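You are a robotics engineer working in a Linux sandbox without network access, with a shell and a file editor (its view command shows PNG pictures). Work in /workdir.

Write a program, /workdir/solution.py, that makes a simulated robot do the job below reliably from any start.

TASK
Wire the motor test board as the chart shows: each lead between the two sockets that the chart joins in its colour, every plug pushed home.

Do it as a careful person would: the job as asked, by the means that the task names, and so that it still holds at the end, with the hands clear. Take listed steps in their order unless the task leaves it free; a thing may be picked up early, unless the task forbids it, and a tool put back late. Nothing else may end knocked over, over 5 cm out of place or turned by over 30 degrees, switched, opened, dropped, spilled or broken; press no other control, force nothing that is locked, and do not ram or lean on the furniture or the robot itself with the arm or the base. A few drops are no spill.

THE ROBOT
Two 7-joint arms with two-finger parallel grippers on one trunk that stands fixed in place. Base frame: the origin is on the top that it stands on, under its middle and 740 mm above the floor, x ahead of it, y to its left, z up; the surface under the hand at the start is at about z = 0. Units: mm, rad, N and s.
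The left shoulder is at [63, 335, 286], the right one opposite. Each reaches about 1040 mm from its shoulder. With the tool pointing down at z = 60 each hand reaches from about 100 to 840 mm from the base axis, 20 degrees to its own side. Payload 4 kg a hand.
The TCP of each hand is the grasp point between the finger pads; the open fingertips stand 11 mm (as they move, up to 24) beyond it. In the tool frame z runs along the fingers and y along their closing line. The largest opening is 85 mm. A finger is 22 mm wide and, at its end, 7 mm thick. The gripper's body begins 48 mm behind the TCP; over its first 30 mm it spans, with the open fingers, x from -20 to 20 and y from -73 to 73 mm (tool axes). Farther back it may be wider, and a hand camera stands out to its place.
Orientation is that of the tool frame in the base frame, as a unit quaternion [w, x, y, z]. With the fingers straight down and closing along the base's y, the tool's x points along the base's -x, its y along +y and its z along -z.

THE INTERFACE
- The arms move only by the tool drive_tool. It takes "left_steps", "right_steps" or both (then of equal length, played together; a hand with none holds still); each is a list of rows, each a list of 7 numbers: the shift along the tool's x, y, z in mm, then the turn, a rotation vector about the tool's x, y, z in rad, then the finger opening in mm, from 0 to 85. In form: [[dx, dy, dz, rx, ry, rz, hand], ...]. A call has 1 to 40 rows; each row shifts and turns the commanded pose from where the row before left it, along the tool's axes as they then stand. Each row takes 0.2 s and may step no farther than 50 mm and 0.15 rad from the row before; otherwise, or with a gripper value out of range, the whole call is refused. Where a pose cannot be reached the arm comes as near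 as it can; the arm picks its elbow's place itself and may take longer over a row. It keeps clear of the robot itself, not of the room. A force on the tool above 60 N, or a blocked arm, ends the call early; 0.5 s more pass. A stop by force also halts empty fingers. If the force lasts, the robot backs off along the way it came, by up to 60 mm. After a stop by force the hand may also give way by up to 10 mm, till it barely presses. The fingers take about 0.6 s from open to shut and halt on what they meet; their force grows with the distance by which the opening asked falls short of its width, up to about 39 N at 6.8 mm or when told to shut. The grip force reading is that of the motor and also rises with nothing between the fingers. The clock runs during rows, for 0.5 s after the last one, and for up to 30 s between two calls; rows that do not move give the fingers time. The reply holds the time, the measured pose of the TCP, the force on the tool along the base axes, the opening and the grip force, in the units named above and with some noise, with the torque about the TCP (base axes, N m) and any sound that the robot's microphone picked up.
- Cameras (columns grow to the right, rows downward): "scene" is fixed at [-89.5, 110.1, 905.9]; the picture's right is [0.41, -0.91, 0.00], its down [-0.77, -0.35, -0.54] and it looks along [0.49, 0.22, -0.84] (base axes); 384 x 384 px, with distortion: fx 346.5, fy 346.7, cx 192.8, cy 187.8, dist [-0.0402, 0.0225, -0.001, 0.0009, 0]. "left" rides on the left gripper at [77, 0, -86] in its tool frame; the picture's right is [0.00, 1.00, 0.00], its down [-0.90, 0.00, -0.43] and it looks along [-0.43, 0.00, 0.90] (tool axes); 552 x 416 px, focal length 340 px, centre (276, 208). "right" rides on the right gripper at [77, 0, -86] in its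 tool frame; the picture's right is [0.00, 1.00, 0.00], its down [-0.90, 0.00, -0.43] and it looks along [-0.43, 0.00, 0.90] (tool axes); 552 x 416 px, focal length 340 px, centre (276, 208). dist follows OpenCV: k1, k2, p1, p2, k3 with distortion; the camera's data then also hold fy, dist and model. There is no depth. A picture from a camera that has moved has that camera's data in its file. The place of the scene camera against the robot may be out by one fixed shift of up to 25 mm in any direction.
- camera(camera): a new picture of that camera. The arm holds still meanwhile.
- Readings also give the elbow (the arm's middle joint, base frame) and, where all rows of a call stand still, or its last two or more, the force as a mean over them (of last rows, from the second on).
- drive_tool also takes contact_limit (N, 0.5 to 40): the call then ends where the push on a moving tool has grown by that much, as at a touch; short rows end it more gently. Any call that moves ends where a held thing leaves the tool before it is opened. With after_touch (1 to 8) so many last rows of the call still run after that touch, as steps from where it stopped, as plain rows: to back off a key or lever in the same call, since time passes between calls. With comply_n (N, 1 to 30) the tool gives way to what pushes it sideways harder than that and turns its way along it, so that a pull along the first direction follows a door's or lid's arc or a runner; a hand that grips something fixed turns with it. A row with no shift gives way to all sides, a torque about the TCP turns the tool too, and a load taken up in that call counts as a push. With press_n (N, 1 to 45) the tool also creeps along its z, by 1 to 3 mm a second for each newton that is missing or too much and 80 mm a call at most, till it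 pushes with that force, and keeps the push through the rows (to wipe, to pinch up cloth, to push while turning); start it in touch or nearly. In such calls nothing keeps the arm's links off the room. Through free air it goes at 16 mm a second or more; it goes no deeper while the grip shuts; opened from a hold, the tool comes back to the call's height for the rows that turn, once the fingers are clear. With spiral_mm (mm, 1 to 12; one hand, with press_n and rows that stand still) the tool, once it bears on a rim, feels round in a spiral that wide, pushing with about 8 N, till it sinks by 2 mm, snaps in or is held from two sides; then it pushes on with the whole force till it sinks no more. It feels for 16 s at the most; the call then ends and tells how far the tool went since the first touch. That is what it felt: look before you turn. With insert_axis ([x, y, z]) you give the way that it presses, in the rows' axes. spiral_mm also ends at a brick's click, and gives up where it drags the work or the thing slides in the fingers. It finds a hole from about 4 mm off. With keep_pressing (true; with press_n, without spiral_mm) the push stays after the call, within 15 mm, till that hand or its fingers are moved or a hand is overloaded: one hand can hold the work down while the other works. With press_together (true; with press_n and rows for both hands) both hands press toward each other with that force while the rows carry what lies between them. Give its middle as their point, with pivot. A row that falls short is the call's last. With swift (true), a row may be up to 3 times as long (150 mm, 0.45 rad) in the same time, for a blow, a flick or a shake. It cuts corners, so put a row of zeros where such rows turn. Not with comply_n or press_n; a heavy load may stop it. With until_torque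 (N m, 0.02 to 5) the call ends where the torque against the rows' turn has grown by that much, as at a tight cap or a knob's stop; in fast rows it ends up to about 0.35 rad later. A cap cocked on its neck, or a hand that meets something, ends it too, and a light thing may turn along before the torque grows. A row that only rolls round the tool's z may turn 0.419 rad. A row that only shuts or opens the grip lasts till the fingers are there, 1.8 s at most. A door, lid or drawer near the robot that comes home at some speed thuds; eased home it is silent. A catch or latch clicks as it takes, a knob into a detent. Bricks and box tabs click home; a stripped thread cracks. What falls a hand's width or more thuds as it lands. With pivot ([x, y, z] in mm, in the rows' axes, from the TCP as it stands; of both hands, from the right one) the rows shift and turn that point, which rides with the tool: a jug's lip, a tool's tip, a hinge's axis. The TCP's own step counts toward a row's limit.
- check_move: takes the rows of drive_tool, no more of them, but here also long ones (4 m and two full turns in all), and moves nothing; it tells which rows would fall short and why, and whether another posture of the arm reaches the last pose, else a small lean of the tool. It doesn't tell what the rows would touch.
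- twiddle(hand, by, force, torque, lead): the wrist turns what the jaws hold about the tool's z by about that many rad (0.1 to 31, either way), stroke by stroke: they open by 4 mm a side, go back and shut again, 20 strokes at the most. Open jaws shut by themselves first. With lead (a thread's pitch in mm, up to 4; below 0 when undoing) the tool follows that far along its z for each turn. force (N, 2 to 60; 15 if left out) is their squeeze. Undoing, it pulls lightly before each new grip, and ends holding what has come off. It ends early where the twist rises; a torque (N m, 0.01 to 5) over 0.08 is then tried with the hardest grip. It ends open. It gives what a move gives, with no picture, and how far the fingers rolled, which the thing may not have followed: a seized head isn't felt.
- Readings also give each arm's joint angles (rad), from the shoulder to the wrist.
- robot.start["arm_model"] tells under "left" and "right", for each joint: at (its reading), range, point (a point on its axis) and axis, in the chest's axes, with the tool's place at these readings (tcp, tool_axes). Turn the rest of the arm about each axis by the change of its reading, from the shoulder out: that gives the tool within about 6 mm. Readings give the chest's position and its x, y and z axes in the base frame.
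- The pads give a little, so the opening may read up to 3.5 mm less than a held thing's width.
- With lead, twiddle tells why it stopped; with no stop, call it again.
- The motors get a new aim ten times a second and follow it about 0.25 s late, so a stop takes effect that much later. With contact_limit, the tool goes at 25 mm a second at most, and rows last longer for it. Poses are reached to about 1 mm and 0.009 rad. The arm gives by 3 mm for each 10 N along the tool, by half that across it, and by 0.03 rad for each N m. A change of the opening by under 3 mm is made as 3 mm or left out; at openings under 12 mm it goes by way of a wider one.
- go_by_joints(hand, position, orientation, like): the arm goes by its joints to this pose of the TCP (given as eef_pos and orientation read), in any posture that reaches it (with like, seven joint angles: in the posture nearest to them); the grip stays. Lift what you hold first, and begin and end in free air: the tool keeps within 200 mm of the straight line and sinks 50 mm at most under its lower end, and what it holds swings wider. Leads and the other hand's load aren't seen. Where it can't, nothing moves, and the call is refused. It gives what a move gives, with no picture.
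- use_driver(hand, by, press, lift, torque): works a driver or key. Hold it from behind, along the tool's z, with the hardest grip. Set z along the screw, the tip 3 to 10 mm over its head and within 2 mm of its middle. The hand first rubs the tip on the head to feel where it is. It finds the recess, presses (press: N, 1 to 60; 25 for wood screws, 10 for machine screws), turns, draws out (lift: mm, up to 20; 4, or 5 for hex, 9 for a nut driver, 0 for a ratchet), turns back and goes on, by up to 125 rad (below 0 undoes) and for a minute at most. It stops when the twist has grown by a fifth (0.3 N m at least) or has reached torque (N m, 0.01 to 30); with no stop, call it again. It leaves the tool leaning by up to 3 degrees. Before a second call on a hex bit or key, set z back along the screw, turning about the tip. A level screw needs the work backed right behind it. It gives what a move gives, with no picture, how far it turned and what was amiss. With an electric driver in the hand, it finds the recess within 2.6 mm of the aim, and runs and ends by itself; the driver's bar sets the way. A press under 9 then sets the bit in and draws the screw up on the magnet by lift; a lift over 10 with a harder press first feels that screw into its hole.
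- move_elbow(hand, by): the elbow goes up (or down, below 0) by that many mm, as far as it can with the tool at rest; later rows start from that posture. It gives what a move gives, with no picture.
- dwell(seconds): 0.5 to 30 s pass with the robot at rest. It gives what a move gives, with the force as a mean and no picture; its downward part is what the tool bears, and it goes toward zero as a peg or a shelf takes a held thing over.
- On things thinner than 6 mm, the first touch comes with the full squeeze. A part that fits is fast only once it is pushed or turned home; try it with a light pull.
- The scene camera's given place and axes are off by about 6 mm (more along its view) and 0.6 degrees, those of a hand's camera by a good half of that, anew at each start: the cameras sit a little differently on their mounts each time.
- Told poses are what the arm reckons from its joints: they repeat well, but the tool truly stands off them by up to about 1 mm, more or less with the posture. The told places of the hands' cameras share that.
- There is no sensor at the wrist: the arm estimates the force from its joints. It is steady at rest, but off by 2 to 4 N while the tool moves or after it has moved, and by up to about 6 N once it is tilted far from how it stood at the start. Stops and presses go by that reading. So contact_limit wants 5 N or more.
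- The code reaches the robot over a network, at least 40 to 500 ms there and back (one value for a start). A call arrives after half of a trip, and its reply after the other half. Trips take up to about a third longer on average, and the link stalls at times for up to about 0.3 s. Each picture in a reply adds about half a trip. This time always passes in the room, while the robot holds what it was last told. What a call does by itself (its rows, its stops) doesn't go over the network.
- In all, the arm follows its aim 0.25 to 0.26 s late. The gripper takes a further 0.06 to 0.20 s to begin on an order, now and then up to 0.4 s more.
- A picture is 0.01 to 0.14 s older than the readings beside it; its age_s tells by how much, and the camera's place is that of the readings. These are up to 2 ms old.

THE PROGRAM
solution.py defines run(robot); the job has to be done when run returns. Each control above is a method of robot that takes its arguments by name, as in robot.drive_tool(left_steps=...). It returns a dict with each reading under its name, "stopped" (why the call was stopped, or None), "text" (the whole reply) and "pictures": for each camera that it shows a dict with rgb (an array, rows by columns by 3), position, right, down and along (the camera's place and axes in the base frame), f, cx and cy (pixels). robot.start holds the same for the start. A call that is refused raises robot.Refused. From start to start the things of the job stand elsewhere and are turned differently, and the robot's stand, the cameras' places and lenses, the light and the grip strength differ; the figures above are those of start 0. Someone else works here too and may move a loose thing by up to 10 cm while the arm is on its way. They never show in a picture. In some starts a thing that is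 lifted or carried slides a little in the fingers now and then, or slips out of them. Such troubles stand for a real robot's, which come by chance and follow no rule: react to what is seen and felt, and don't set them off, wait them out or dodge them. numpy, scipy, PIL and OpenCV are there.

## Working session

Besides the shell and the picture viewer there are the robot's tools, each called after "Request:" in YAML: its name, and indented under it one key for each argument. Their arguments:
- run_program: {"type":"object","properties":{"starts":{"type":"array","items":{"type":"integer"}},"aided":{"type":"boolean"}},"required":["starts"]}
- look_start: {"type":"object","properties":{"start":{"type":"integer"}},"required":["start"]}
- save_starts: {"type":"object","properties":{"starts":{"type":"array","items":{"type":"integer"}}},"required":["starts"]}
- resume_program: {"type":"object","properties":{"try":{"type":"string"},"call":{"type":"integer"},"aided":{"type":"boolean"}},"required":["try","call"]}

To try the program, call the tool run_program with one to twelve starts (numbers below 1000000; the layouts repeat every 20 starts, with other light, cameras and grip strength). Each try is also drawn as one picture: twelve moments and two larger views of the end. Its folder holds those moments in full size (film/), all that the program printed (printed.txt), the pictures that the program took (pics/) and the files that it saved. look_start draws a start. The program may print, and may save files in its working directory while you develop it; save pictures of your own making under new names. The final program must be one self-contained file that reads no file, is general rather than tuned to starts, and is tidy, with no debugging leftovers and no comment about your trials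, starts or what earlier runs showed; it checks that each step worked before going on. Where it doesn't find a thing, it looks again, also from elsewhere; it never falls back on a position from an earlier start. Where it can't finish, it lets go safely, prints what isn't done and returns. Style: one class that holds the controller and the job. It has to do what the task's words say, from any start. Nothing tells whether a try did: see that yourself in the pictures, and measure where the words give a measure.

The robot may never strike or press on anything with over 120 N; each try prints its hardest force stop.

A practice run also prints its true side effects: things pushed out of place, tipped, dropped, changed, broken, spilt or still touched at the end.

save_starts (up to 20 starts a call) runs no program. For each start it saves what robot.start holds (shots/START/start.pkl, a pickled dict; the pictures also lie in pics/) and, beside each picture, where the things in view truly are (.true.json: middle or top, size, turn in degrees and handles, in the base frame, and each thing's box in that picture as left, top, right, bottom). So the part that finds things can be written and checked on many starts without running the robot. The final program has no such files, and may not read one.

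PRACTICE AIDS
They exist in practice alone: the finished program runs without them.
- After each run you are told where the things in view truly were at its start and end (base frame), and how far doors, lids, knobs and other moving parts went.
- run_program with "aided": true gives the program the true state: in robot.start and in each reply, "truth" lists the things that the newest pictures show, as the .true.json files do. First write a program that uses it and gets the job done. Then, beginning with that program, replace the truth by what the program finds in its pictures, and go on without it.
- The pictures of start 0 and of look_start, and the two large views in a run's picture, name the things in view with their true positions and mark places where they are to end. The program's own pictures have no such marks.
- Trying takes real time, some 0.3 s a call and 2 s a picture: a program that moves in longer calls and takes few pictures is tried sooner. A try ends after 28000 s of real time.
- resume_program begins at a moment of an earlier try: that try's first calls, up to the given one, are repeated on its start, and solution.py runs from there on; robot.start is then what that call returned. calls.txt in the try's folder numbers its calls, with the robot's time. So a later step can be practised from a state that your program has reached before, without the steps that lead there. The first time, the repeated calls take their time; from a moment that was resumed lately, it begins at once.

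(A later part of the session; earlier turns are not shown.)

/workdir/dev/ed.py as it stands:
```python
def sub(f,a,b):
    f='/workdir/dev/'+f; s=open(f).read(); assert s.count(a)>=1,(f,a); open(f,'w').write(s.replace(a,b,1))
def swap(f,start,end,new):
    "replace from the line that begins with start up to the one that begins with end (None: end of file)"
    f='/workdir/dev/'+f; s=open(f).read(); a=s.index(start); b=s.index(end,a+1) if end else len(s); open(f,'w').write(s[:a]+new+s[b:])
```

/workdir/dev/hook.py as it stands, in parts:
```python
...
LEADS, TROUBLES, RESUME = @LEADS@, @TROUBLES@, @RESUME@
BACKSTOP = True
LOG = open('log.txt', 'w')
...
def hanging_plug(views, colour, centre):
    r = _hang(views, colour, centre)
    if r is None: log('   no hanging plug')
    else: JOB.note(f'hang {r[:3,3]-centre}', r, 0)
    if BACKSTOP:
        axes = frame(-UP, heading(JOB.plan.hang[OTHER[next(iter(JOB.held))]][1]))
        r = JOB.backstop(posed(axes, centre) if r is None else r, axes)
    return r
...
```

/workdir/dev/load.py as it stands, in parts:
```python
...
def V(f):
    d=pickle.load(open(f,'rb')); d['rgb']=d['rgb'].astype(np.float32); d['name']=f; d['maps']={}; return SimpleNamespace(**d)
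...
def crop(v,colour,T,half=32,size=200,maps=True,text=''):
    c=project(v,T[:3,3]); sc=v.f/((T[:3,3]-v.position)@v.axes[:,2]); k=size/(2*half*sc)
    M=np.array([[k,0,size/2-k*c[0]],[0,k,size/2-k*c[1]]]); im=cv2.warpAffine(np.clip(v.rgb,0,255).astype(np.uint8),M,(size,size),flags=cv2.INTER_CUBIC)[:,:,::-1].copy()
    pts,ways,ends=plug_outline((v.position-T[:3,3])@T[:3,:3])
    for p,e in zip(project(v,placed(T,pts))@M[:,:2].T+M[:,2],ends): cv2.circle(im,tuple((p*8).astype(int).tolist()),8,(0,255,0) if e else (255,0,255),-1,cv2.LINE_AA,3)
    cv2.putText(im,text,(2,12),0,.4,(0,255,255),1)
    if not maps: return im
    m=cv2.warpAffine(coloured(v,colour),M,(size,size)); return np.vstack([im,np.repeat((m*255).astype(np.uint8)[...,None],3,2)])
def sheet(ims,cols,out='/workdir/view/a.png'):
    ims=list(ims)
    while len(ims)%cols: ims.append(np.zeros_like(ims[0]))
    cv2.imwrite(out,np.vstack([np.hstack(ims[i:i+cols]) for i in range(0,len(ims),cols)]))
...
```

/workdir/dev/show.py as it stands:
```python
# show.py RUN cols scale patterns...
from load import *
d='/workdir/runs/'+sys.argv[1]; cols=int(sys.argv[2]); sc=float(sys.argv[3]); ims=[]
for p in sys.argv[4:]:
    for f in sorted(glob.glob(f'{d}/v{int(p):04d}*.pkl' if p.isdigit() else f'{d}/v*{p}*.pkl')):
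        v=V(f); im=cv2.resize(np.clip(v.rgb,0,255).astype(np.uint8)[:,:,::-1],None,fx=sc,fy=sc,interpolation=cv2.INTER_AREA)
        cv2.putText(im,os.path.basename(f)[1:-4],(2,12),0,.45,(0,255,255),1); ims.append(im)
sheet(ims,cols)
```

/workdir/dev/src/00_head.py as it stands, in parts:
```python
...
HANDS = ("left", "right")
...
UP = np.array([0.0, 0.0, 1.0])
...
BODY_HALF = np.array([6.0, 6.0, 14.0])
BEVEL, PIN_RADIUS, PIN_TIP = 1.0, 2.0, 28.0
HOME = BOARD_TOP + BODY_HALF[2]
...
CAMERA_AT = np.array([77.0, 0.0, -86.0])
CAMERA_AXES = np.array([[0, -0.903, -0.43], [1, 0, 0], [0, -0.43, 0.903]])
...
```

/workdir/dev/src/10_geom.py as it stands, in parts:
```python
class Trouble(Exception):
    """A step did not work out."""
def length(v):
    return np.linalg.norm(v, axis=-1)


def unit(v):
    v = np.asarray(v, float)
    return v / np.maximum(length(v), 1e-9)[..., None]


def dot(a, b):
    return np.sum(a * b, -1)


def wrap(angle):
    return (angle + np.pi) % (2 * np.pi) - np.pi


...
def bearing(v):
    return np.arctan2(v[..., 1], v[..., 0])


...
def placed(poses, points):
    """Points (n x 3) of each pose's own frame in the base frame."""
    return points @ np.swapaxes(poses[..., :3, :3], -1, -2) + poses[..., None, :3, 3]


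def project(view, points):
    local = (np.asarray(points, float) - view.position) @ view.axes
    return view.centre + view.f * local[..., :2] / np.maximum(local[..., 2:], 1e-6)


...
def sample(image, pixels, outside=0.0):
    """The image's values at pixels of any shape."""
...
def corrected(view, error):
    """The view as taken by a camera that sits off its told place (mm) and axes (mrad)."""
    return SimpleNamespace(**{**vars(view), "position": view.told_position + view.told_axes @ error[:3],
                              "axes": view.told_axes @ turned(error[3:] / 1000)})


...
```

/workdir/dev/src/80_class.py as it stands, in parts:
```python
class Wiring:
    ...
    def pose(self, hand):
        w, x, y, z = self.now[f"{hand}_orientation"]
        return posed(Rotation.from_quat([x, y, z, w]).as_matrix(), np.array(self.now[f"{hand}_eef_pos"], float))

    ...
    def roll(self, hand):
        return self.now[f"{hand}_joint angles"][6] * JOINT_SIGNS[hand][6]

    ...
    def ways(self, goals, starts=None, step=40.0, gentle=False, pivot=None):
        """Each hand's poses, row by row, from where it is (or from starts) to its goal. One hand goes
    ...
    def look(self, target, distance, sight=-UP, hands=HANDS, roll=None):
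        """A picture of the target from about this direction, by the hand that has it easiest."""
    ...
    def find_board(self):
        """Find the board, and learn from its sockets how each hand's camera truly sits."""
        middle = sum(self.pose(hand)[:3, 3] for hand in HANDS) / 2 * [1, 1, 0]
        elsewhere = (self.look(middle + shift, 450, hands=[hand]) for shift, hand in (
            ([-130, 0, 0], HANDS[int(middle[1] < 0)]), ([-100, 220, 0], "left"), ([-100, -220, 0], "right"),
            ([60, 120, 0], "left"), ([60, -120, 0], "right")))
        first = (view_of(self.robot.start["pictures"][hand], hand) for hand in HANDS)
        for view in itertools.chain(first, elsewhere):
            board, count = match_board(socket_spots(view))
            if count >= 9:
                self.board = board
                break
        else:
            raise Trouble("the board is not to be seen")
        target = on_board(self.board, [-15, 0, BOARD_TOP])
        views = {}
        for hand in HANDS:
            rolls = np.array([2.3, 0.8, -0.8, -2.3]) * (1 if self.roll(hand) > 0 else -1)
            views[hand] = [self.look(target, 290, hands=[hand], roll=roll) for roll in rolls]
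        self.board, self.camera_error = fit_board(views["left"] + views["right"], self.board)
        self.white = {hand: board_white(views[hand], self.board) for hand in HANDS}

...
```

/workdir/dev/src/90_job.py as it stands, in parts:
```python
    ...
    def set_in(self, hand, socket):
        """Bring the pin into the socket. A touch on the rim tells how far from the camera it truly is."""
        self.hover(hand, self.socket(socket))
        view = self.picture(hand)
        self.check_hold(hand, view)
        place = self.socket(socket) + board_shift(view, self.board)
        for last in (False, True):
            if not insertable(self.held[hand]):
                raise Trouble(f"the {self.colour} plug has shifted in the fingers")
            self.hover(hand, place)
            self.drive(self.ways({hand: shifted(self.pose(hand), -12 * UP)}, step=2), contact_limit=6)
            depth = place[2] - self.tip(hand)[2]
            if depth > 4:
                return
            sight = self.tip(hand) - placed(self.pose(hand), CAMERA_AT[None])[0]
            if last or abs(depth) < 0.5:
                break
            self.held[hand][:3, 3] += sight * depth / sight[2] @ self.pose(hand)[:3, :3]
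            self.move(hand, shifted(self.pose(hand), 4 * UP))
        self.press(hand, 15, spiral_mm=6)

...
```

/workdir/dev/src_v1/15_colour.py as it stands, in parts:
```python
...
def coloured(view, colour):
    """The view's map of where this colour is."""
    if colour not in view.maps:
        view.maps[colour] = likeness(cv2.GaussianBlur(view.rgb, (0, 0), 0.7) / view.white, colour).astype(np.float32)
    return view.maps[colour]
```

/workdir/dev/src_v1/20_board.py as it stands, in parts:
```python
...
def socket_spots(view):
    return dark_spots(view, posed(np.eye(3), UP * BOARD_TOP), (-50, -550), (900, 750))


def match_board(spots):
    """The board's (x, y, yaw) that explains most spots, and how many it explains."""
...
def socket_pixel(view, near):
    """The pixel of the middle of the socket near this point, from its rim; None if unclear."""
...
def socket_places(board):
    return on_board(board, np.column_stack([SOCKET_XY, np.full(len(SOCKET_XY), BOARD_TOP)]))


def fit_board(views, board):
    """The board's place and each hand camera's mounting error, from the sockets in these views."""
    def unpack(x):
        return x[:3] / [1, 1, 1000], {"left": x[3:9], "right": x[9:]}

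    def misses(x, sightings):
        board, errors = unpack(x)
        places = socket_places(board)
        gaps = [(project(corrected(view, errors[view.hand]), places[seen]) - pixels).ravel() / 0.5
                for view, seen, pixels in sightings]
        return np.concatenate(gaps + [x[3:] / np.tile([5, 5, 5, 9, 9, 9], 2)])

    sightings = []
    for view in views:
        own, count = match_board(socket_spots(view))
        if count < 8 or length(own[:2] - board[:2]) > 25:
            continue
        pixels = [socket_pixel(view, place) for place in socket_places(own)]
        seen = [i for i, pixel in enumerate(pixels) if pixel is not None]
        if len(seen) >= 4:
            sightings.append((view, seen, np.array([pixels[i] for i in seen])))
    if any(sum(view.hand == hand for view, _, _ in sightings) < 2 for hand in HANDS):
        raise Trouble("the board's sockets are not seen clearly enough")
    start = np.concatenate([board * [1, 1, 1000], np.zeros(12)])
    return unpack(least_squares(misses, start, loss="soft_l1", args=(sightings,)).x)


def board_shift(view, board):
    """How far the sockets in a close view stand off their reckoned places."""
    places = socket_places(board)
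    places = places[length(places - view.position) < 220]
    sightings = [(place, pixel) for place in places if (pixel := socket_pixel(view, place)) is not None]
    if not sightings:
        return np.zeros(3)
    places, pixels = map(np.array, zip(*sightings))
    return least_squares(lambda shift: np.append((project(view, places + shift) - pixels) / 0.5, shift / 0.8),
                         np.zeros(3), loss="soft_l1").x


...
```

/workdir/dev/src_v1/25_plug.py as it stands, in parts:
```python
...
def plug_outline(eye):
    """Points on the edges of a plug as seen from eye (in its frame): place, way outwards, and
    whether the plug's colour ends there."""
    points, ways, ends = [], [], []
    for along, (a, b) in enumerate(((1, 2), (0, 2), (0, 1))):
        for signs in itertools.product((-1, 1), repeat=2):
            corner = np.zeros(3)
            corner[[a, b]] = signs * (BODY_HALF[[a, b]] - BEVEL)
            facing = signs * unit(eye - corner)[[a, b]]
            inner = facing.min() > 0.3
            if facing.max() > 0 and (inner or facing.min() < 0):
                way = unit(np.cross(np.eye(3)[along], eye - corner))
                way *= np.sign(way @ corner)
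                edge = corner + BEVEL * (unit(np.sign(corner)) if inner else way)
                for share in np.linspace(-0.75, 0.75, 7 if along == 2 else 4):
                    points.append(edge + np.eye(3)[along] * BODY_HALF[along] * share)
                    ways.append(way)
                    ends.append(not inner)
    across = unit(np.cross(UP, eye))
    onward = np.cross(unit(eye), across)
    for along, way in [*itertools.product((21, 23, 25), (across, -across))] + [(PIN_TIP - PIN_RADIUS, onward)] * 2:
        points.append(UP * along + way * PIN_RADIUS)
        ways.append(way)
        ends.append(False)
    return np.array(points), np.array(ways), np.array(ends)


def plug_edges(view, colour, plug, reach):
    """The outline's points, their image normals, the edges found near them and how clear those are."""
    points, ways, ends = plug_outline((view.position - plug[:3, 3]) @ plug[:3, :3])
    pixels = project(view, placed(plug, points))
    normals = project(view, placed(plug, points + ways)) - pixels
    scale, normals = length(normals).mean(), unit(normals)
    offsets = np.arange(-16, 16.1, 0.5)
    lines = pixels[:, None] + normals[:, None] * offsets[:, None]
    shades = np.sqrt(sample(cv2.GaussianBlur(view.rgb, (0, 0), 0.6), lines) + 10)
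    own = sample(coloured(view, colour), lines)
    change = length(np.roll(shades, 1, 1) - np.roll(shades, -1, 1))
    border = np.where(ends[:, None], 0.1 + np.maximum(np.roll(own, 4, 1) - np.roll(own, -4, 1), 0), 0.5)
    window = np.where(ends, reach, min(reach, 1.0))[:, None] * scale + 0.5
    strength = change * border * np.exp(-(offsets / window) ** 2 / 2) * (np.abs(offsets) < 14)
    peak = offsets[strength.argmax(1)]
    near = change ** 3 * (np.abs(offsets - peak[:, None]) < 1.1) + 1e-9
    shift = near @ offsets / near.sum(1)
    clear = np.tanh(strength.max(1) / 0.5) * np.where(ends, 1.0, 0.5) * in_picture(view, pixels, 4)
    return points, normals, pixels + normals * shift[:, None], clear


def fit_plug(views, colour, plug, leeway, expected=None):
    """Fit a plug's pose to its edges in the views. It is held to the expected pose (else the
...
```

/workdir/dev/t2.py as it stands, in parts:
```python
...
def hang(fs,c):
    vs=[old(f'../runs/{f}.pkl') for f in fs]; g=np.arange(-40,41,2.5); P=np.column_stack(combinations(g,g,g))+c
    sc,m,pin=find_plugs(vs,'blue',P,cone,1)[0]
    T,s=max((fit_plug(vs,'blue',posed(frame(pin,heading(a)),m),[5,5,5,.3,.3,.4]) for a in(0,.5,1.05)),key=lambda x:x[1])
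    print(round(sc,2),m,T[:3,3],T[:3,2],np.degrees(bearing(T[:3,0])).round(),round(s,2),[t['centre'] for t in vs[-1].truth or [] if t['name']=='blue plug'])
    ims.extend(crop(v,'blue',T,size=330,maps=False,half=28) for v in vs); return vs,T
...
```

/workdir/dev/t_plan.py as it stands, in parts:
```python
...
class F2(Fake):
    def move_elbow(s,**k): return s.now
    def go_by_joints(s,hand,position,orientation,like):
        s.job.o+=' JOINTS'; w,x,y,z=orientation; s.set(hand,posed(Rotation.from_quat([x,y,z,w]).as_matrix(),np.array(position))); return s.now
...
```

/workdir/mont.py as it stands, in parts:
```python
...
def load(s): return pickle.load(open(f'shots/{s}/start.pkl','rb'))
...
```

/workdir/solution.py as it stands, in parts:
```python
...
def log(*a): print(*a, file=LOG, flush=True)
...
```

View /workdir/runs/013_start0/film.png

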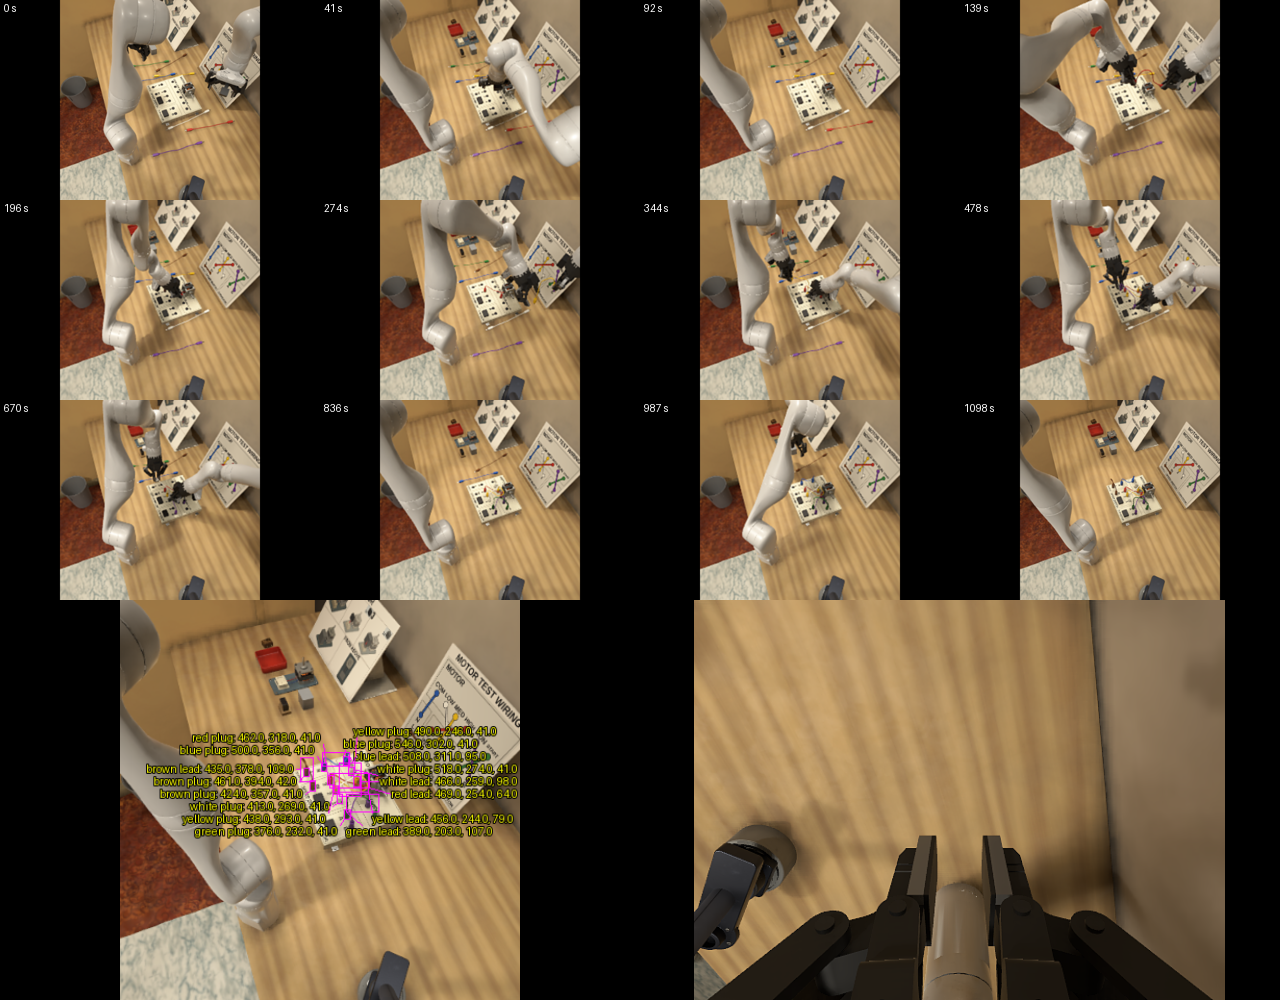

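```bash
cd /workdir; cat > dev/brief.py <<'E'
import sys,re
# brief.py RUN [from to]: one short line per event of note
L=open(f'/workdir/runs/{sys.argv[1]}/log.txt').read().split('\n'); a,b=(int(x) for x in sys.argv[2:4]) if len(sys.argv)>2 else (0,1e9)
n=0; out=''
for l in L:
    m=re.match(r'(?:== )?(\d+)',l)
    if m: n=int(m.group(1))
    if not a<=n<=b: continue
    if l.startswith('=='): out+='\n'+re.sub(r" plugged.*|advance |held=|'",'',l)
    elif l.startswith('!!'): out+=' '+l
    elif 'BACKSTOP' in l: out+=' B'+l.split()[1][0]
    elif 'no hanging' in l: out+=' nohang'
    elif 'ERR' in l:
        w=l.split()[0]; e=[float(x) for x in re.search(r'ERR \[(.*?)\]',l).group(1).split()]; t=re.search(r'tilt (\S+)',l).group(1)
        out+=f" {w[0]}{l.split()[1] if w=='proud' else ''}({sum(x*x for x in e)**.5:.0f},{t})"
    elif l.startswith('   hold'): out+=' H'+re.sub(r'\s+',' ',l.split(' ',5)[5]).replace('slant ','').replace(' ok=True','')
    elif ' t=' in l:
        if 'spiral' in l: out+=' SPIRAL'
        elif 'contact_limit' in l and 'STOP' in l: out+=' touch'
        elif 'STOP' in l: out+=f' {n}STOP'
        if 'press_n' in l and 'spiral' not in l: out+=' P'+re.search(r'press_n=(\d+)',l).group(1)
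        if 'heard' in l: out+=' ~'+re.search(r'heard: (\w+)',l).group(1)
        if 'go_by_joints' in l: out+=f' {n}JOINTS'
        if 'out of reach' in l: out+=f' {n}SHORT'
print(out)
E
python dev/brief.py 013_start0
```

```text
== 24 red []
== 43 red [right] h(1,5/1) h(1,5/1) t(2,7/2) t(3,6/2) c(4,6/2) Bp H[-3.3 -0.2 22.8] 32.0
== 58 red [right, left]
== 62 red [left] h(2,1/2) h(3,3/1) h(2,2/0) t(3,1/0) t(4,1/1) Bp c(4,1/1) Bp H[-3.3 -0.3 25.2] 32.1
== 77 red [left, right] c(3,1/1) H[-4. -2.1 27.4] 32.2 P22 ~snap p-0.5(4,1/1)
== 88 red [left] c(1,1/5) H[-2.7 -0.5 23.4] 32.1 touch touch SPIRAL P22 ~snap p0.1(2,1/2)
== 104 yellow []
== 112 yellow [left] h(2,4/1) h(2,4/1) t(2,4/1) t(4,4/1) Bp c(3,4/1) H[-3.1 -1.8 22.2] 32.1
== 126 yellow [left, right]
== 130 yellow [right] h(2,7/5) h(3,7/7) t(2,8/7) t(3,8/7) c(4,7/7) Bp H[-2.9 0.1 22.5] 32.1
== 143 yellow [right, left] c(5,0/2) Bp H[-2.8 0.4 19.9] 32.3 touch !! TROUBLE the yellow plug has shifted in the fingers
== 151 yellow [right, left]
== 155 yellow [left] h(3,21/20) h(4,21/21) Bp h(3,22/21) h(3,22/21) t(3,23/21) t(5,23/21) Bp c(3,22/21) H[-2.3 -2. 21.6] 32.2
== 172 yellow [left, right] c(5,0/1) Bp H[-1. 0.1 18.9] 32.4 touch touch SPIRAL ~snap P22 p7.3(7,0/1) P32 p-0.3(2,0/0)
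== 189 yellow [left] c(2,0/1) H[-3.8 -0.1 24.1] 32.2 touch touch SPIRAL ~snap P22 p-0.0(1,0/2)
== 205 purple []
== 223 purple [right] 226JOINTS H[-1.2 -0.4 22. ] 32.5
== 238 purple [right, left]
== 242 purple [left] nohang nohang nohang H[-5.9 -1.8 29.1] 30.2
== 259 purple [left, right] H[-6.3 -2. 30. ] 29.9 ok=False !! TROUBLE the purple plug has shifted in the fingers
== 264 purple [left, right]
== 268 purple [left] nohang nohang H[ 1.8 -2.3 25.7] 33.4
== 281 purple [left, right] H[ 2.1 -2.3 25.8] 33.8 touch touch P22 ~snap
== 295 purple [left] H[-0.7 0. 22.6] 32.7 touch P22 ~snap P32
== 312 white []
== 330 white [right] nohang Bp nohang Bp t(1,5/2) t(1,5/2) c(2,5/2) H[ 0.2 -0.2 22. ] 31.9
== 344 white [right, left]
== 348 white [left] nohang Bp nohang Bp nohang Bp nohang Bp nohang Bp t(3,2/1) t(3,1/1) c(3,1/1) H[-2.1 -1.8 21.6] 32.8
== 367 white [left, right] c(3,1/2) H[-1.9 -2. 22.1] 33.2 touch touch SPIRAL P22 ~snap p-0.3(3,0/1)
== 382 white [left] c(2,1/4) H[-1.3 -0. 21. ] 32.3 touch touch SPIRAL ~snap P22 p0.4(1,0/0)
== 398 green []
== 406 green [left] H[-1.7 -1.9 20.8] 32.2
== 420 green [left, right]
== 424 green [right] H[-3.1 -0.6 23.4] 32.2
== 441 green [right, left] H[-3.9 -0.4 24.3] 32.2 touch touch SPIRAL ~snap P22
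== 456 green [right] H[-1.5 -1.8 20.5] 31.9 P22 ~snap p4.6(77,0/0) P32 p-0.8(77,0/0)
== 470 blue []
== 478 blue [left] h(2,1/2) h(2,5/2) t(2,5/2) t(4,5/2) Bp c(4,5/2) Bp H[-1.6 0.7 19.8] 32.4
== 492 blue [left, right]
== 496 blue [right] h(4,1/3) Bp h(1,0/2) h(1,0/2) t(1,1/2) t(3,0/2) c(4,0/2) Bp H[-3.1 0.5 21.1] 31.9
== 511 blue [right, left] c(3,0/3) H[-1.6 -2. 21. ] 32.8 P22 ~snap p7.9(7,1/2) P32 p6.8(7,1/2) P42 p6.9(7,0/2)
== 526 blue [left] c(3,0/2) H[-3.9 -0.4 23.3] 32.1 touch touch P22 ~snap p0.1(1,0/1)
== 541 brown []
== 550 brown [left] h(3,4/1) h(3,5/2) h(2,5/2) h(2,4/2) t(3,1/2) t(5,1/2) Bp c(3,1/2) H[-1. -2.4 21.2] 32.4
== 568 brown [left, right]
== 572 brown [right] h(15,10/1) Bt Bp h(1,4/1) h(1,1/2) t(1,1/2) t(3,1/2) c(3,1/2) H[-3.4 -0.2 22.6] 31.6
== 587 brown [right, left] c(3,1/1) H[-1.4 -2.6 22. ] 32.4 touch P22 ~snap p6.7(7,0/1) P32 p-0.4(2,0/0)
== 600 brown [left] c(4,1/2) Bp H[-1.9 -0.6 20.2] 31.7 touch P22 ~snap p1.0(1,0/2)
```

```bash
cd /workdir; python dev/brief.py 013_start3; grep -A3 '^board' runs/013_start0/log.txt runs/013_start3/log.txt | grep -v 't=\|pic' | cut -c1-330; cd dev; python show.py 013_start0 4 0.55 333 335 349 351 243 245 247 519; ls ../runs/013_start0 | grep -c pkl
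```

```text
 16JOINTS
== 25 red []
== 44 red [right] h(1,6/2) h(1,5/2) t(1,4/2) t(3,3/2) c(5,3/2) Bp H[-1.1 0.6 20.4] 32.7
== 58 red [right, left]
== 62 red [left] h(6,15/7) Bt Bp h(6,9/6) Bp h(3,7/5) t(3,4/5) t(3,4/4) c(3,4/5) H[-8.2 0.6 29.2] 32.5 ok=False
== 77 red [left, right]
== 80 red [left] h(11,54/4) Bt Bp h(8,2/2) Bp h(3,7/3) h(2,5/4) t(1,3/4) t(4,3/2) Bp c(5,4/5) Bp H[-4.2 0.1 24.8] 32.7
== 97 red [left, right] c(2,0/1) H[-5.2 1.1 26.2] 33.1 touch touch SPIRAL P22 p3.7(1,1/1) P32 ~snap p-0.6(1,1/0)
== 114 red [left] c(3,1/2) H[-3.4 0.9 21.9] 32.9 !! TROUBLE the red plug has shifted in the fingers
== 122 red [left] c(5,0/2) Bp H[-0.9 0.3 21. ] 33.3 touch touch SPIRAL P22 p4.7(2,1/4) P32 ~snap p7.1(8,1/1) P42 p7.4(8,1/1)
== 141 yellow []
== 161 yellow [right] h(2,5/2) h(1,5/2) t(1,6/2) t(2,6/2) c(3,6/2) H[-4.1 -0.7 23.7] 32.2
== 175 yellow [right, left]
== 178 yellow [left] h(0,2/2) h(1,4/2) t(1,4/2) t(2,3/2) c(1,2/2) H[-8.5 0.9 28.6] 29.8 ok=False
== 193 yellow [left, right]
== 196 yellow [left] h(12,9/2) Bt Bp h(4,4/2) Bp t(5,4/2) Bp t(1,3/2) c(2,3/2) H[-2.9 0.3 22.8] 33.0
== 209 yellow [left, right]
== 212 yellow [right] h(1,30/29) h(1,30/29) t(1,29/29) t(3,29/29) c(4,29/29) Bp H[-1.5 -0.1 22. ] 32.3
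== 227 yellow [right, left] c(5,0/3) Bp H[-1.2 -0.4 19.8] 33.1 P22 p2.2(1,0/2) P32 ~snap p0.3(1,0/2)
== 240 yellow [left] c(3,1/1) H[-4.2 0.5 23.5] 31.2 touch touch SPIRAL ~snap P22 p-0.7(1,0/1)
== 256 purple []
== 264 purple [right] H[-3.7 -0.6 23.2] 32.6
== 280 purple [right, left]
== 284 purple [left] H[-1.6 0.4 23.1] 31.8
== 303 purple [left, right] H[-3.9 -0.7 23.5] 32.7 touch touch SPIRAL ~snap P22 P32
== 321 purple [right] H[-0.5 0.5 22.8] 31.9 P22 P32 P42
== 337 white [] !! TROUBLE the white plug is not where it was seen
== 343 white [] 351JOINTS
== 360 white [left] h(79,42/2) Bt Bp h(77,48/2) Bt Bp t(1,3/2) t(2,4/2) c(1,3/2) H[-1.9 0.3 21.2] 32.1
== 374 white [left, right]
== 378 white [right] h(89,47/7) Bt Bp h(94,45/7) h(94,46/7) t(92,46/7) t(92,46/7) !! TROUBLE the fingers missed the hanging white plug
runs/013_start0/log.txt:board [446.6 260.  -44.9] {'left': array([-0.5, -0. ,  2.8, -6.7, -5.1,  6.8]), 'right': array([-2.9, -2.6, -3.6, -7.1,  8.7,  0.7])} {'left': array([1. , 1. , 0.9]), 'right': array([1.1, 1. , 0.9])}
--
runs/013_start3/log.txt:board [281.5 -49.2   0.3] {'left': array([-0.2,  1.3, -4.4,  2.6,  8.8, -0.1]), 'right': array([ 1.4,  4.8, -2.4,  1. ,  1.7, -6.2])} {'left': array([1. , 1. , 0.9]), 'right': array([1., 1., 1.])}
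runs/013_start3/log.txt-== 25 advance red held=[] plugged=[]
183
```

View /workdir/view/a.png

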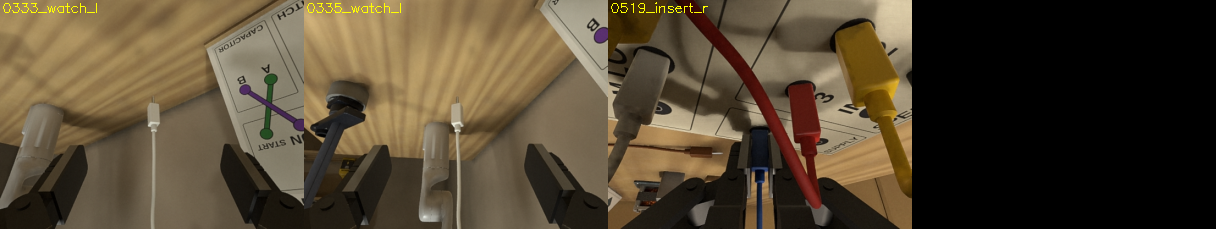

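```bash
cd /workdir/dev; export OMP_NUM_THREADS=1; cat >> load.py <<'E'
def run_views(run,*kinds):
    return [V(f) for f in sorted(glob.glob(f'/workdir/runs/{run}/v*.pkl')) if not kinds or any(f'_{k}_' in f for k in kinds)]
def true_plug(v,near,colour=None):
    ts=[t for t in v.truth or [] if t['name']==(colour or v.colour)+' plug']
    if not ts: return None
    t=min(ts,key=lambda t:length(near-t['centre'])); return t if length(near-t['centre'])<70 else None
E
cat > t_cal2.py <<'E'
from load import *
for run in ('013_start0','013_start3'):
    st=pickle.load(open(f'../runs/{run}/state.pkl','rb')); b=st['board']
    S=[]
    for v in run_views(run,'find_board','listcomp','set_in','insert','survey')+[v for v in run_views(run) if v.call<24]:
        if v.board is None: continue
        v=corrected(v,st['camera_error'][v.hand]); P=socket_places(b); px=[socket_pixel(v,p) if v.call>5 and (p-v.position)@v.axes[:,2]>60 else None for p in P]
        seen=[i for i,p in enumerate(px) if p is not None]
        if len(seen)>=2: S.append((v,seen,np.array([px[i] for i in seen])))
    def miss(x,S,per=True):
        P=socket_places(x[:3]/[1,1,1000]); E={'left':x[3:9],'right':x[9:15]}; o=x[15:].reshape(-1,3)
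        return np.concatenate([(project(corrected(v,E[v.hand]),P[s]+o[i])-p).ravel()/.3 for i,(v,s,p) in enumerate(S)]+[x[3:15]/np.tile([5,5,5,9,9,9],2),x[15:]/.5])
    for name,SS in (('first',[s for s in S if s[0].call<24]),('all',S)):
        r=least_squares(miss,np.r_[b*[1,1,1000],np.zeros(12+3*len(SS))],args=(SS,),loss='soft_l1')
        print(run,name,len(SS),r.x[:3],'L',r.x[3:9].round(1),'R',r.x[9:15].round(1),'off rms',r.x[15:].reshape(-1,3).std(0),'res',np.median(np.abs(r.fun[:-12-3*len(SS)]))*.3)
    print(' old',{h:e.round(1) for h,e in st['camera_error'].items()})
    E={'left':r.x[3:9],'right':r.x[9:15]}; pickle.dump(E,open(f'../runs/{run}/cal.pkl','wb'))
    for h in HANDS:
        g=lambda e:(lambda v:(lambda P:P)(np.array([0,0,22.])-CAMERA_AT))(0)@CAMERA_AXES
        d=lambda e: -(e[:3]+np.cross(e[3:]/1000,g(e)))
        print('  at grip, cam axes: old',d(st['camera_error'][h]),'new',d(E[h]))
        T=[(np.array(t['centre'])-v.pose[h][:3,3])@v.pose[h][:3,:3] for v in run_views(run,'set_in') if v.hand==h and (t:=true_plug(v,v.pose[h][:3,3]))]
        print('  truth y in tool',np.array(T)[:,1].round(1))
E
python t_cal2.py
```

```text
013_start0 first 12 [ 447.3   260.02 -786.21] L [-1.7  1.2  3.4 -2.9 -4.1  9. ] R [-0.1 -0.9 -3.9 -1.   0.5  0.6] off rms [0.44 0.4  0.11] res 0.04071687356442055
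013_start0 all 44 [ 446.9   259.86 -786.63] L [-0.1  1.3  3.5 -1.6 -5.4  9.4] R [ 0.4 -0.9 -3.9 -1.   0.   0.7] off rms [0.73 0.22 0.16] res 0.05246630137131092
 old {'left': array([-0.5, -0. ,  2.8, -6.7, -5.1,  6.8]), 'right': array([-2.9, -2.6, -3.6, -7.1,  8.7,  0.7])}
  at grip, cam axes: old [ 1.32 -0.86 -2.6 ] new [ 1.05 -1.46 -3.47]
  truth y in tool [ 0.4 -0.1 -0.2  0.  -0.6]
  at grip, cam axes: old [1.79 1.65 3.81] new [-0.42  0.74  3.93]
  truth y in tool [0.5 0.4 0.1 0.3 0.8 0.3]
013_start3 first 16 [281.54 -49.45   1.16] L [-0.4 -0.  -4.7 -1.6  8.8  2.3] R [ 0.9  4.  -2.3 -2.2  3.  -1.7] off rms [0.23 0.68 0.05] res 0.041376604349963486
013_start3 all 46 [281.51 -49.49   0.35] L [-0.1 -0.  -4.7 -1.8  8.3  3.1] R [ 1.2  4.7 -2.  -0.4  2.2 -0.9] off rms [0.22 0.71 0.11] res 0.05265894853121722
 old {'left': array([-0.2,  1.3, -4.4,  2.6,  8.8, -0.1]), 'right': array([ 1.4,  4.8, -2.4,  1. ,  1.7, -6.2])}
  at grip, cam axes: old [-0.96 -0.94  4.39] new [-0.9  -0.22  4.77]
  truth y in tool [-0.1  0.2  0.3]
  at grip, cam axes: old [-1.8  -4.69  2.38] new [-1.56 -4.75  2.05]
  truth y in tool [ 0.6 -0.4]
```

```bash
cd /workdir/dev; export OMP_NUM_THREADS=1; python - <<'E'
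from ed import *
swap('src/20_board.py',"def fit_board(","def board_shift(",'''def fit_board(views, board):
    """The board's place and each hand camera's mounting error, from the sockets in these views."""
    def unpack(x):
        return x[:3] / [1, 1, 1000], {"left": x[3:9], "right": x[9:15]}

    def misses(x):
        board, errors = unpack(x)
        arm_shifts, view_shifts = dict(zip(HANDS, x[15:21].reshape(2, 3))), x[21:].reshape(-1, 3)
        gaps = [project(corrected(view, errors[view.hand]), socket_places(board)[seen] + arm_shifts[view.hand] + shift)
                - pixels for (view, seen, pixels), shift in zip(sightings, view_shifts)]
        return np.concatenate([np.concatenate(gaps).ravel() / 0.15, x[3:15] / np.tile([5, 5, 5, 9, 9, 9], 2),
                               x[15:21] / 0.6, x[21:] / 0.25])

    sightings = []
    for view in views:
        own, count = match_board(socket_spots(view))
        if count < 6 or length(own[:2] - board[:2]) > 25:
            continue
        pixels = [socket_pixel(view, place) for place in socket_places(own)]
        seen = [i for i, pixel in enumerate(pixels) if pixel is not None]
        if len(seen) >= 4:
            sightings.append((view, seen, np.array([pixels[i] for i in seen])))
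    if any(sum(view.hand == hand for view, _, _ in sightings) < 2 for hand in HANDS):
        raise Trouble("the board's sockets are not seen clearly enough")
    start = np.concatenate([board * [1, 1, 1000], np.zeros(18 + 3 * len(sightings))])
    return unpack(least_squares(misses, start, loss="soft_l1").x)


''')
sub('src/80_class.py',"self.look(target, 290, hands=[hand], roll=roll) for roll in rolls]","self.look(target, distance, hands=[hand], roll=roll)\n                           for roll, distance in zip(rolls, (330, 220, 330, 220))]")
swap('src/25_plug.py',"    shades = np.sqrt(","    clear = np.tanh",'''    shades = sample(cv2.GaussianBlur(view.rgb, (0, 0), 0.6), lines)
    own = sample(coloured(view, colour), lines)
    change = length(np.roll(shades, 1, 1) - np.roll(shades, -1, 1))
    border = np.where(ends[:, None], 0.1 + np.maximum(np.roll(own, 4, 1) - np.roll(own, -4, 1), 0), 0.5)
    window = np.where(ends, reach, min(reach, 1.0))[:, None] * scale + 0.5
    strength = (change / np.sqrt(4 * shades.mean(-1) + 40) * border
                * np.exp(-(offsets / window) ** 2 / 2) * (np.abs(offsets) < 14))
    shift = offsets[strength.argmax(1)]
    for _ in range(3):
        near = change ** 2 * np.exp(-(offsets - shift[:, None]) ** 2 / 2) + 1e-9
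        shift = near @ offsets / near.sum(1)
''')
E
cat > t_fit.py <<'E'
from load import *
RUNS=sys.argv[1:] or ['013_start0','013_start3']
def recal(run,*kinds):
    f=f'/workdir/runs/{run}/cal.pkl'; vs=run_views(run,*kinds)
    if os.path.exists(f): E=pickle.load(open(f,'rb')); vs=[corrected(v,E[v.hand]) for v in vs]
    return vs
if __name__=='__main__':
  for run in RUNS:
    out={}
    for v in recal(run,'set_in'):
        h=v.hand; t=true_plug(v,v.pose[h][:3,3])
        if not t: continue
        P=v.pose[h]@v.held[h]; P[:3,3]=t['centre']-3*P[:3,2]
        F,s=fit_plug([v],v.colour,P,[3,1,3,.02,.03,.02]); e=(F[:3,3]-P[:3,3]); sight=unit(P[:3,3]-v.position)
        print(v.call,h[0],v.colour[:3],f"{e@sight:.1f} {e@v.axes[:,0]:.1f} {e@np.cross(sight,v.axes[:,0]):.1f} s{s:.2f}",end=' | ')
    print()
E
python t_fit.py
```

```text
81 r red 2.4 -0.4 0.5 s0.52 | 92 l red 1.5 -0.8 -0.1 s0.48 | 147 r yel 4.1 -0.7 -0.6 s0.38 | 176 r yel 3.7 -0.4 0.2 s0.44 | 193 l yel 2.6 0.2 -0.1 s0.33 | 371 r whi 0.6 -0.1 -0.5 s0.21 | 386 l whi 1.3 0.6 -0.3 s0.16 | 515 r blu 1.6 -0.8 0.2 s0.44 | 530 l blu 3.4 -0.3 -0.3 s0.34 | 591 r bro 1.9 -0.7 0.0 s0.32 | 604 l bro 4.0 0.4 0.2 s0.43 | 
101 r red 2.6 0.3 0.5 s0.53 | 118 l red 2.7 0.8 0.6 s0.40 | 125 l red 1.1 0.9 0.7 s0.40 | 231 r yel 2.2 -0.8 -0.3 s0.23 | 244 l yel 4.4 0.2 0.1 s0.39 | 
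```

```bash
cd /workdir/dev; export OMP_NUM_THREADS=1; cat > t_fit2.py <<'E'
from t_fit import *
ims=[]
for run,calls in (('013_start0',(81,147,371,530)),('013_start3',(101,244))):
    for v in recal(run,'set_in'):
        if v.call not in calls: continue
        h=v.hand; t=true_plug(v,v.pose[h][:3,3]); P=v.pose[h]@v.held[h]; P[:3,3]=t['centre']-3*P[:3,2]
        F,s=fit_plug([v],v.colour,P,[3,1,3,.02,.03,.02])
        w=SimpleNamespace(**vars(v)); w.rgb=255*(v.rgb/255)**.6
        ims.append(crop(w,v.colour,F,half=27,size=400,maps=False,text=f'{v.call}'))
sheet(ims,3)
E
python t_fit2.py
```

```text
(no output)
```

View /workdir/view/a.png

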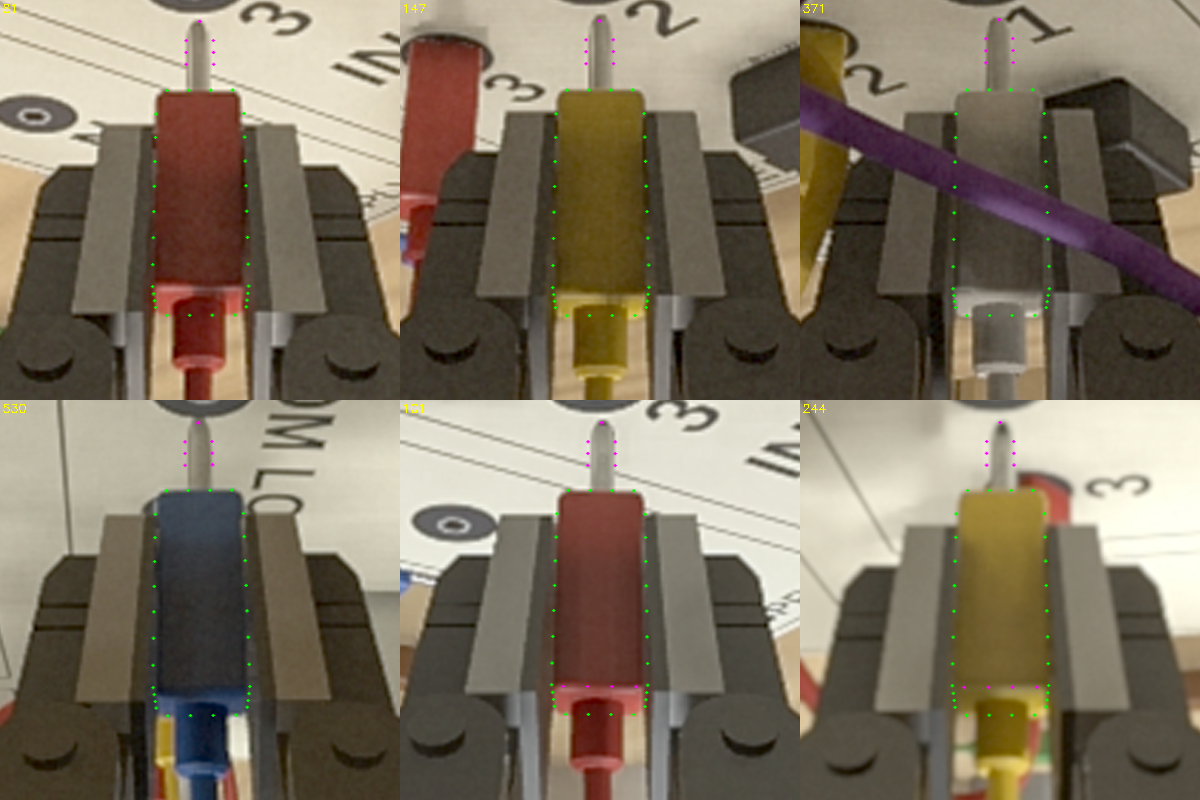

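```bash
cd /workdir/dev; export OMP_NUM_THREADS=1; cat > t_dim.py <<'E'
from t_fit import *
import collections
G=collections.defaultdict(list)
for run in RUNS:
  for v in recal(run,'set_in','take'):
    h=v.hand
    if h not in v.held: continue
    t=true_plug(v,v.pose[h][:3,3])
    if not t: continue
    P=v.pose[h]@v.held[h]; P[:3,3]=t['centre']-3*P[:3,2]
    F,s=fit_plug([v],v.colour,P,[3,1,3,.02,.03,.02]); sight=unit(F[:3,3]-v.position); F[:3,3]-=sight*((F[:3,3]-P[:3,3])@sight)
    pts,n,found,clear=plug_edges(v,v.colour,F,.8); _,ways,ends=plug_outline((v.position-F[:3,3])@F[:3,:3]); W=placed(F,pts)
    r=dot(found-project(v,W),n)/length(project(v,placed(F,pts+ways))-project(v,W))
    for name,m in (('side',ends&(abs(ways[:,1])>.9)&(abs(pts[:,2])<11)),('front',ends&(pts[:,2]>12)&(abs(ways[:,1])<.5)),('rear',ends&(pts[:,2]<-12)&(abs(ways[:,1])<.5)),('inner',~ends&(pts[:,2]<-12)),('pin',~ends&(pts[:,2]>15)&(abs(ways[:,1])>.9)),('tip',~ends&(pts[:,2]>15)&(abs(ways[:,1])<.5))):
        if m.any(): G[name].append(np.average(r[m],weights=clear[m]+1e-6))
for k,x in G.items(): print(k,len(x),np.median(x).round(2),np.std(x).round(2))
E
python t_dim.py
```

```text
side 35 -0.32 0.13
front 35 -0.32 0.24
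rear 35 -0.34 0.2
pin 35 -0.39 0.24
tip 35 0.23 0.42
inner 12 0.16 0.4
```

```bash
cd /workdir/dev; export OMP_NUM_THREADS=1; cat > t_dim2.py <<'E'
from t_fit import *
import collections
G=collections.defaultdict(list)
for run in RUNS:
  vs=recal(run,'watch','take')
  for a,b,c in zip(vs,vs[1:],vs[2:]):
    if not ('watch' in a.name and 'watch' in b.name and 'take' in c.name) or a.colour=='white': continue
    cen=a.plan.hang[a.hand][0]; t=true_plug(c,cen)
    F=hanging_plug([a,b],a.colour,cen)
    if F is None: continue
    F,s=fit_plug([a,b,c],a.colour,F,[3,3,3,.15,.15,.2])
    for v in (a,b,c):
      eye=(v.position-F[:3,3])@F[:3,:3]; ang=abs(np.degrees(wrap(4*bearing(eye))/4))
      pts,n,found,clear=plug_edges(v,v.colour,F,.8); _,ways,ends=plug_outline(eye); W=placed(F,pts)
      r=dot(found-project(v,W),n)/length(project(v,placed(F,pts+ways))-project(v,W))
      for name,m in ((f'side{int(ang//12)}',ends&(abs(ways[:,2])<.1)&(abs(pts[:,2])<11)),('front',ends&(pts[:,2]>12)&(ways[:,2]>.3)),('rear',ends&(pts[:,2]<-12)&(ways[:,2]<-.3)),('pin',~ends&(pts[:,2]>15)&(abs(ways[:,2])<.1)),('tip',~ends&(pts[:,2]>15)&(ways[:,2]>.3))):
        if m.any(): G[name].append(np.average(r[m],weights=clear[m]+1e-6))
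for k,x in sorted(G.items()): print(k,len(x),np.median(x).round(2),np.std(x).round(2))
E
python t_dim2.py
```

```text
front 62 -0.24 0.43
pin 63 -0.33 0.44
rear 62 -0.18 0.34
side0 22 -0.19 0.07
side1 38 -0.25 0.11
side2 1 -0.24 0.0
side3 2 -0.26 0.18
tip 62 0.18 0.53
```

```bash
cd /workdir/dev; export OMP_NUM_THREADS=1; cat t_lie.py; python - <<'E'
from ed import *
sub('src/00_head.py',"BEVEL, PIN_RADIUS, PIN_TIP = 1.0, 2.0, 28.0","BEVEL, PIN_RADIUS, PIN_TIP = 1.0, 1.65, 28.0")
sub('src/25_plug.py',"edge = corner + BEVEL * (unit","edge = corner + 0.75 * BEVEL * (unit")
E
cat > t_col.py <<'E'
from t_fit import *
import collections
G=collections.defaultdict(list)
for run in RUNS:
  for v in recal(run,'watch','set_in','pick'):
    cen=v.plan.hang[v.hand][0] if 'watch' in v.name else v.pose[v.hand][:3,3]-(UP*60 if 'pick' in v.name else 0); t=true_plug(v,cen)
    if not t or t['tilt']>8 and 'pick' not in v.name: continue
    c=sample(cv2.GaussianBlur(v.rgb,(0,0),1.5)/v.white,project(v,np.array(t['centre'])+(UP*3 if 'pick' not in v.name else 0)))
    tint=(c[0]-(c[1]+c[2])/2+.866j*(c[1]-c[2]))/(c.sum()+25); G[v.colour,v.name.split('_')[-2][:3]].append((np.degrees(np.angle(tint)),abs(tint),c.sum()))
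for k,x in sorted(G.items()):
    x=np.array(x); print(k,len(x),'hue',np.percentile(x[:,0],[10,50,90]).round(),'sat',np.percentile(x[:,1],[10,50,90]).round(2),'tot',np.percentile(x[:,2],[10,50,90]).round())
E
python t_col.py
```

```text
from load import *
for n,b,vs in survey():
    t0=time.time(); tv=[v for v in vs if 'top' in v.name]; T=truth(n); o=[]
    pr=[chart_pairs(v,b) for v in vs if 'chart' in v.name]
    for c in COLOURS:
        for p in lying_plugs(tv,c,b,(-260,-400),(320,380)):
            m=p.pose[:3,3]; e=[(length(m-q),t) for cc,q,t in T if cc==c]; d,t=min(e,key=lambda x:x[0]) if e else (99,None)
            mid=[q for cc,q,t in T if cc==c]
            s=f"{c[:3]} {p.score:.2f}/{p.support:.2f}"
            if d<30: s+=f" e{d:.1f} a{np.degrees(wrap(2*(bearing(p.pose[:3,2])-np.radians(t['yaw']+90)))/2):.0f}"+('' if len(mid)<2 or (m-np.mean(mid,0))@p.pose[:3,2]>0 else ' FLIP')
            else: s+=f" @{to_board(b,m).round().astype(int)}"
            o.append(s)
    print(n,pr[0]==pr[1]!=None,f'{time.time()-t0:.1f}s',' | '.join(o))
print(pr[0])
('blue', 'in') 2 hue [-124.  -91.  -57.] sat [0.02 0.07 0.11] tot [54. 60. 66.]
('blue', 'pic') 1 hue [-137. -137. -137.] sat [0.25 0.25 0.25] tot [198. 198. 198.]
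('blue', 'wat') 6 hue [-138. -138. -136.] sat [0.21 0.26 0.27] tot [119. 205. 222.]
('brown', 'in') 2 hue [26. 27. 27.] sat [0.2  0.23 0.26] tot [49. 51. 52.]
('brown', 'pic') 1 hue [25. 25. 25.] sat [0.27 0.27 0.27] tot [141. 141. 141.]
('brown', 'wat') 9 hue [25. 25. 25.] sat [0.25 0.28 0.3 ] tot [ 84.  95. 174.]
('red', 'in') 5 hue [7. 8. 9.] sat [0.28 0.3  0.33] tot [ 75.  92. 102.]
('red', 'pic') 2 hue [2. 2. 3.] sat [0.28 0.36 0.43] tot [249. 272. 295.]
('red', 'wat') 19 hue [ 5.  6. 10.] sat [0.34 0.44 0.47] tot [116. 160. 196.]
('white', 'in') 2 hue [-71. -22.  26.] sat [0.11 0.14 0.17] tot [146. 146. 146.]
('white', 'pic') 3 hue [36. 36. 45.] sat [0.01 0.01 0.04] tot [387. 507. 685.]
('white', 'wat') 16 hue [33. 35. 37.] sat [0.04 0.08 0.08] tot [278. 370. 471.]
('yellow', 'in') 5 hue [37. 41. 42.] sat [0.3  0.31 0.33] tot [ 86. 104. 132.]
('yellow', 'pic') 2 hue [45. 45. 46.] sat [0.39 0.4  0.42] tot [189. 215. 241.]
('yellow', 'wat') 15 hue [40. 42. 44.] sat [0.37 0.39 0.4 ] tot [177. 231. 296.]
```

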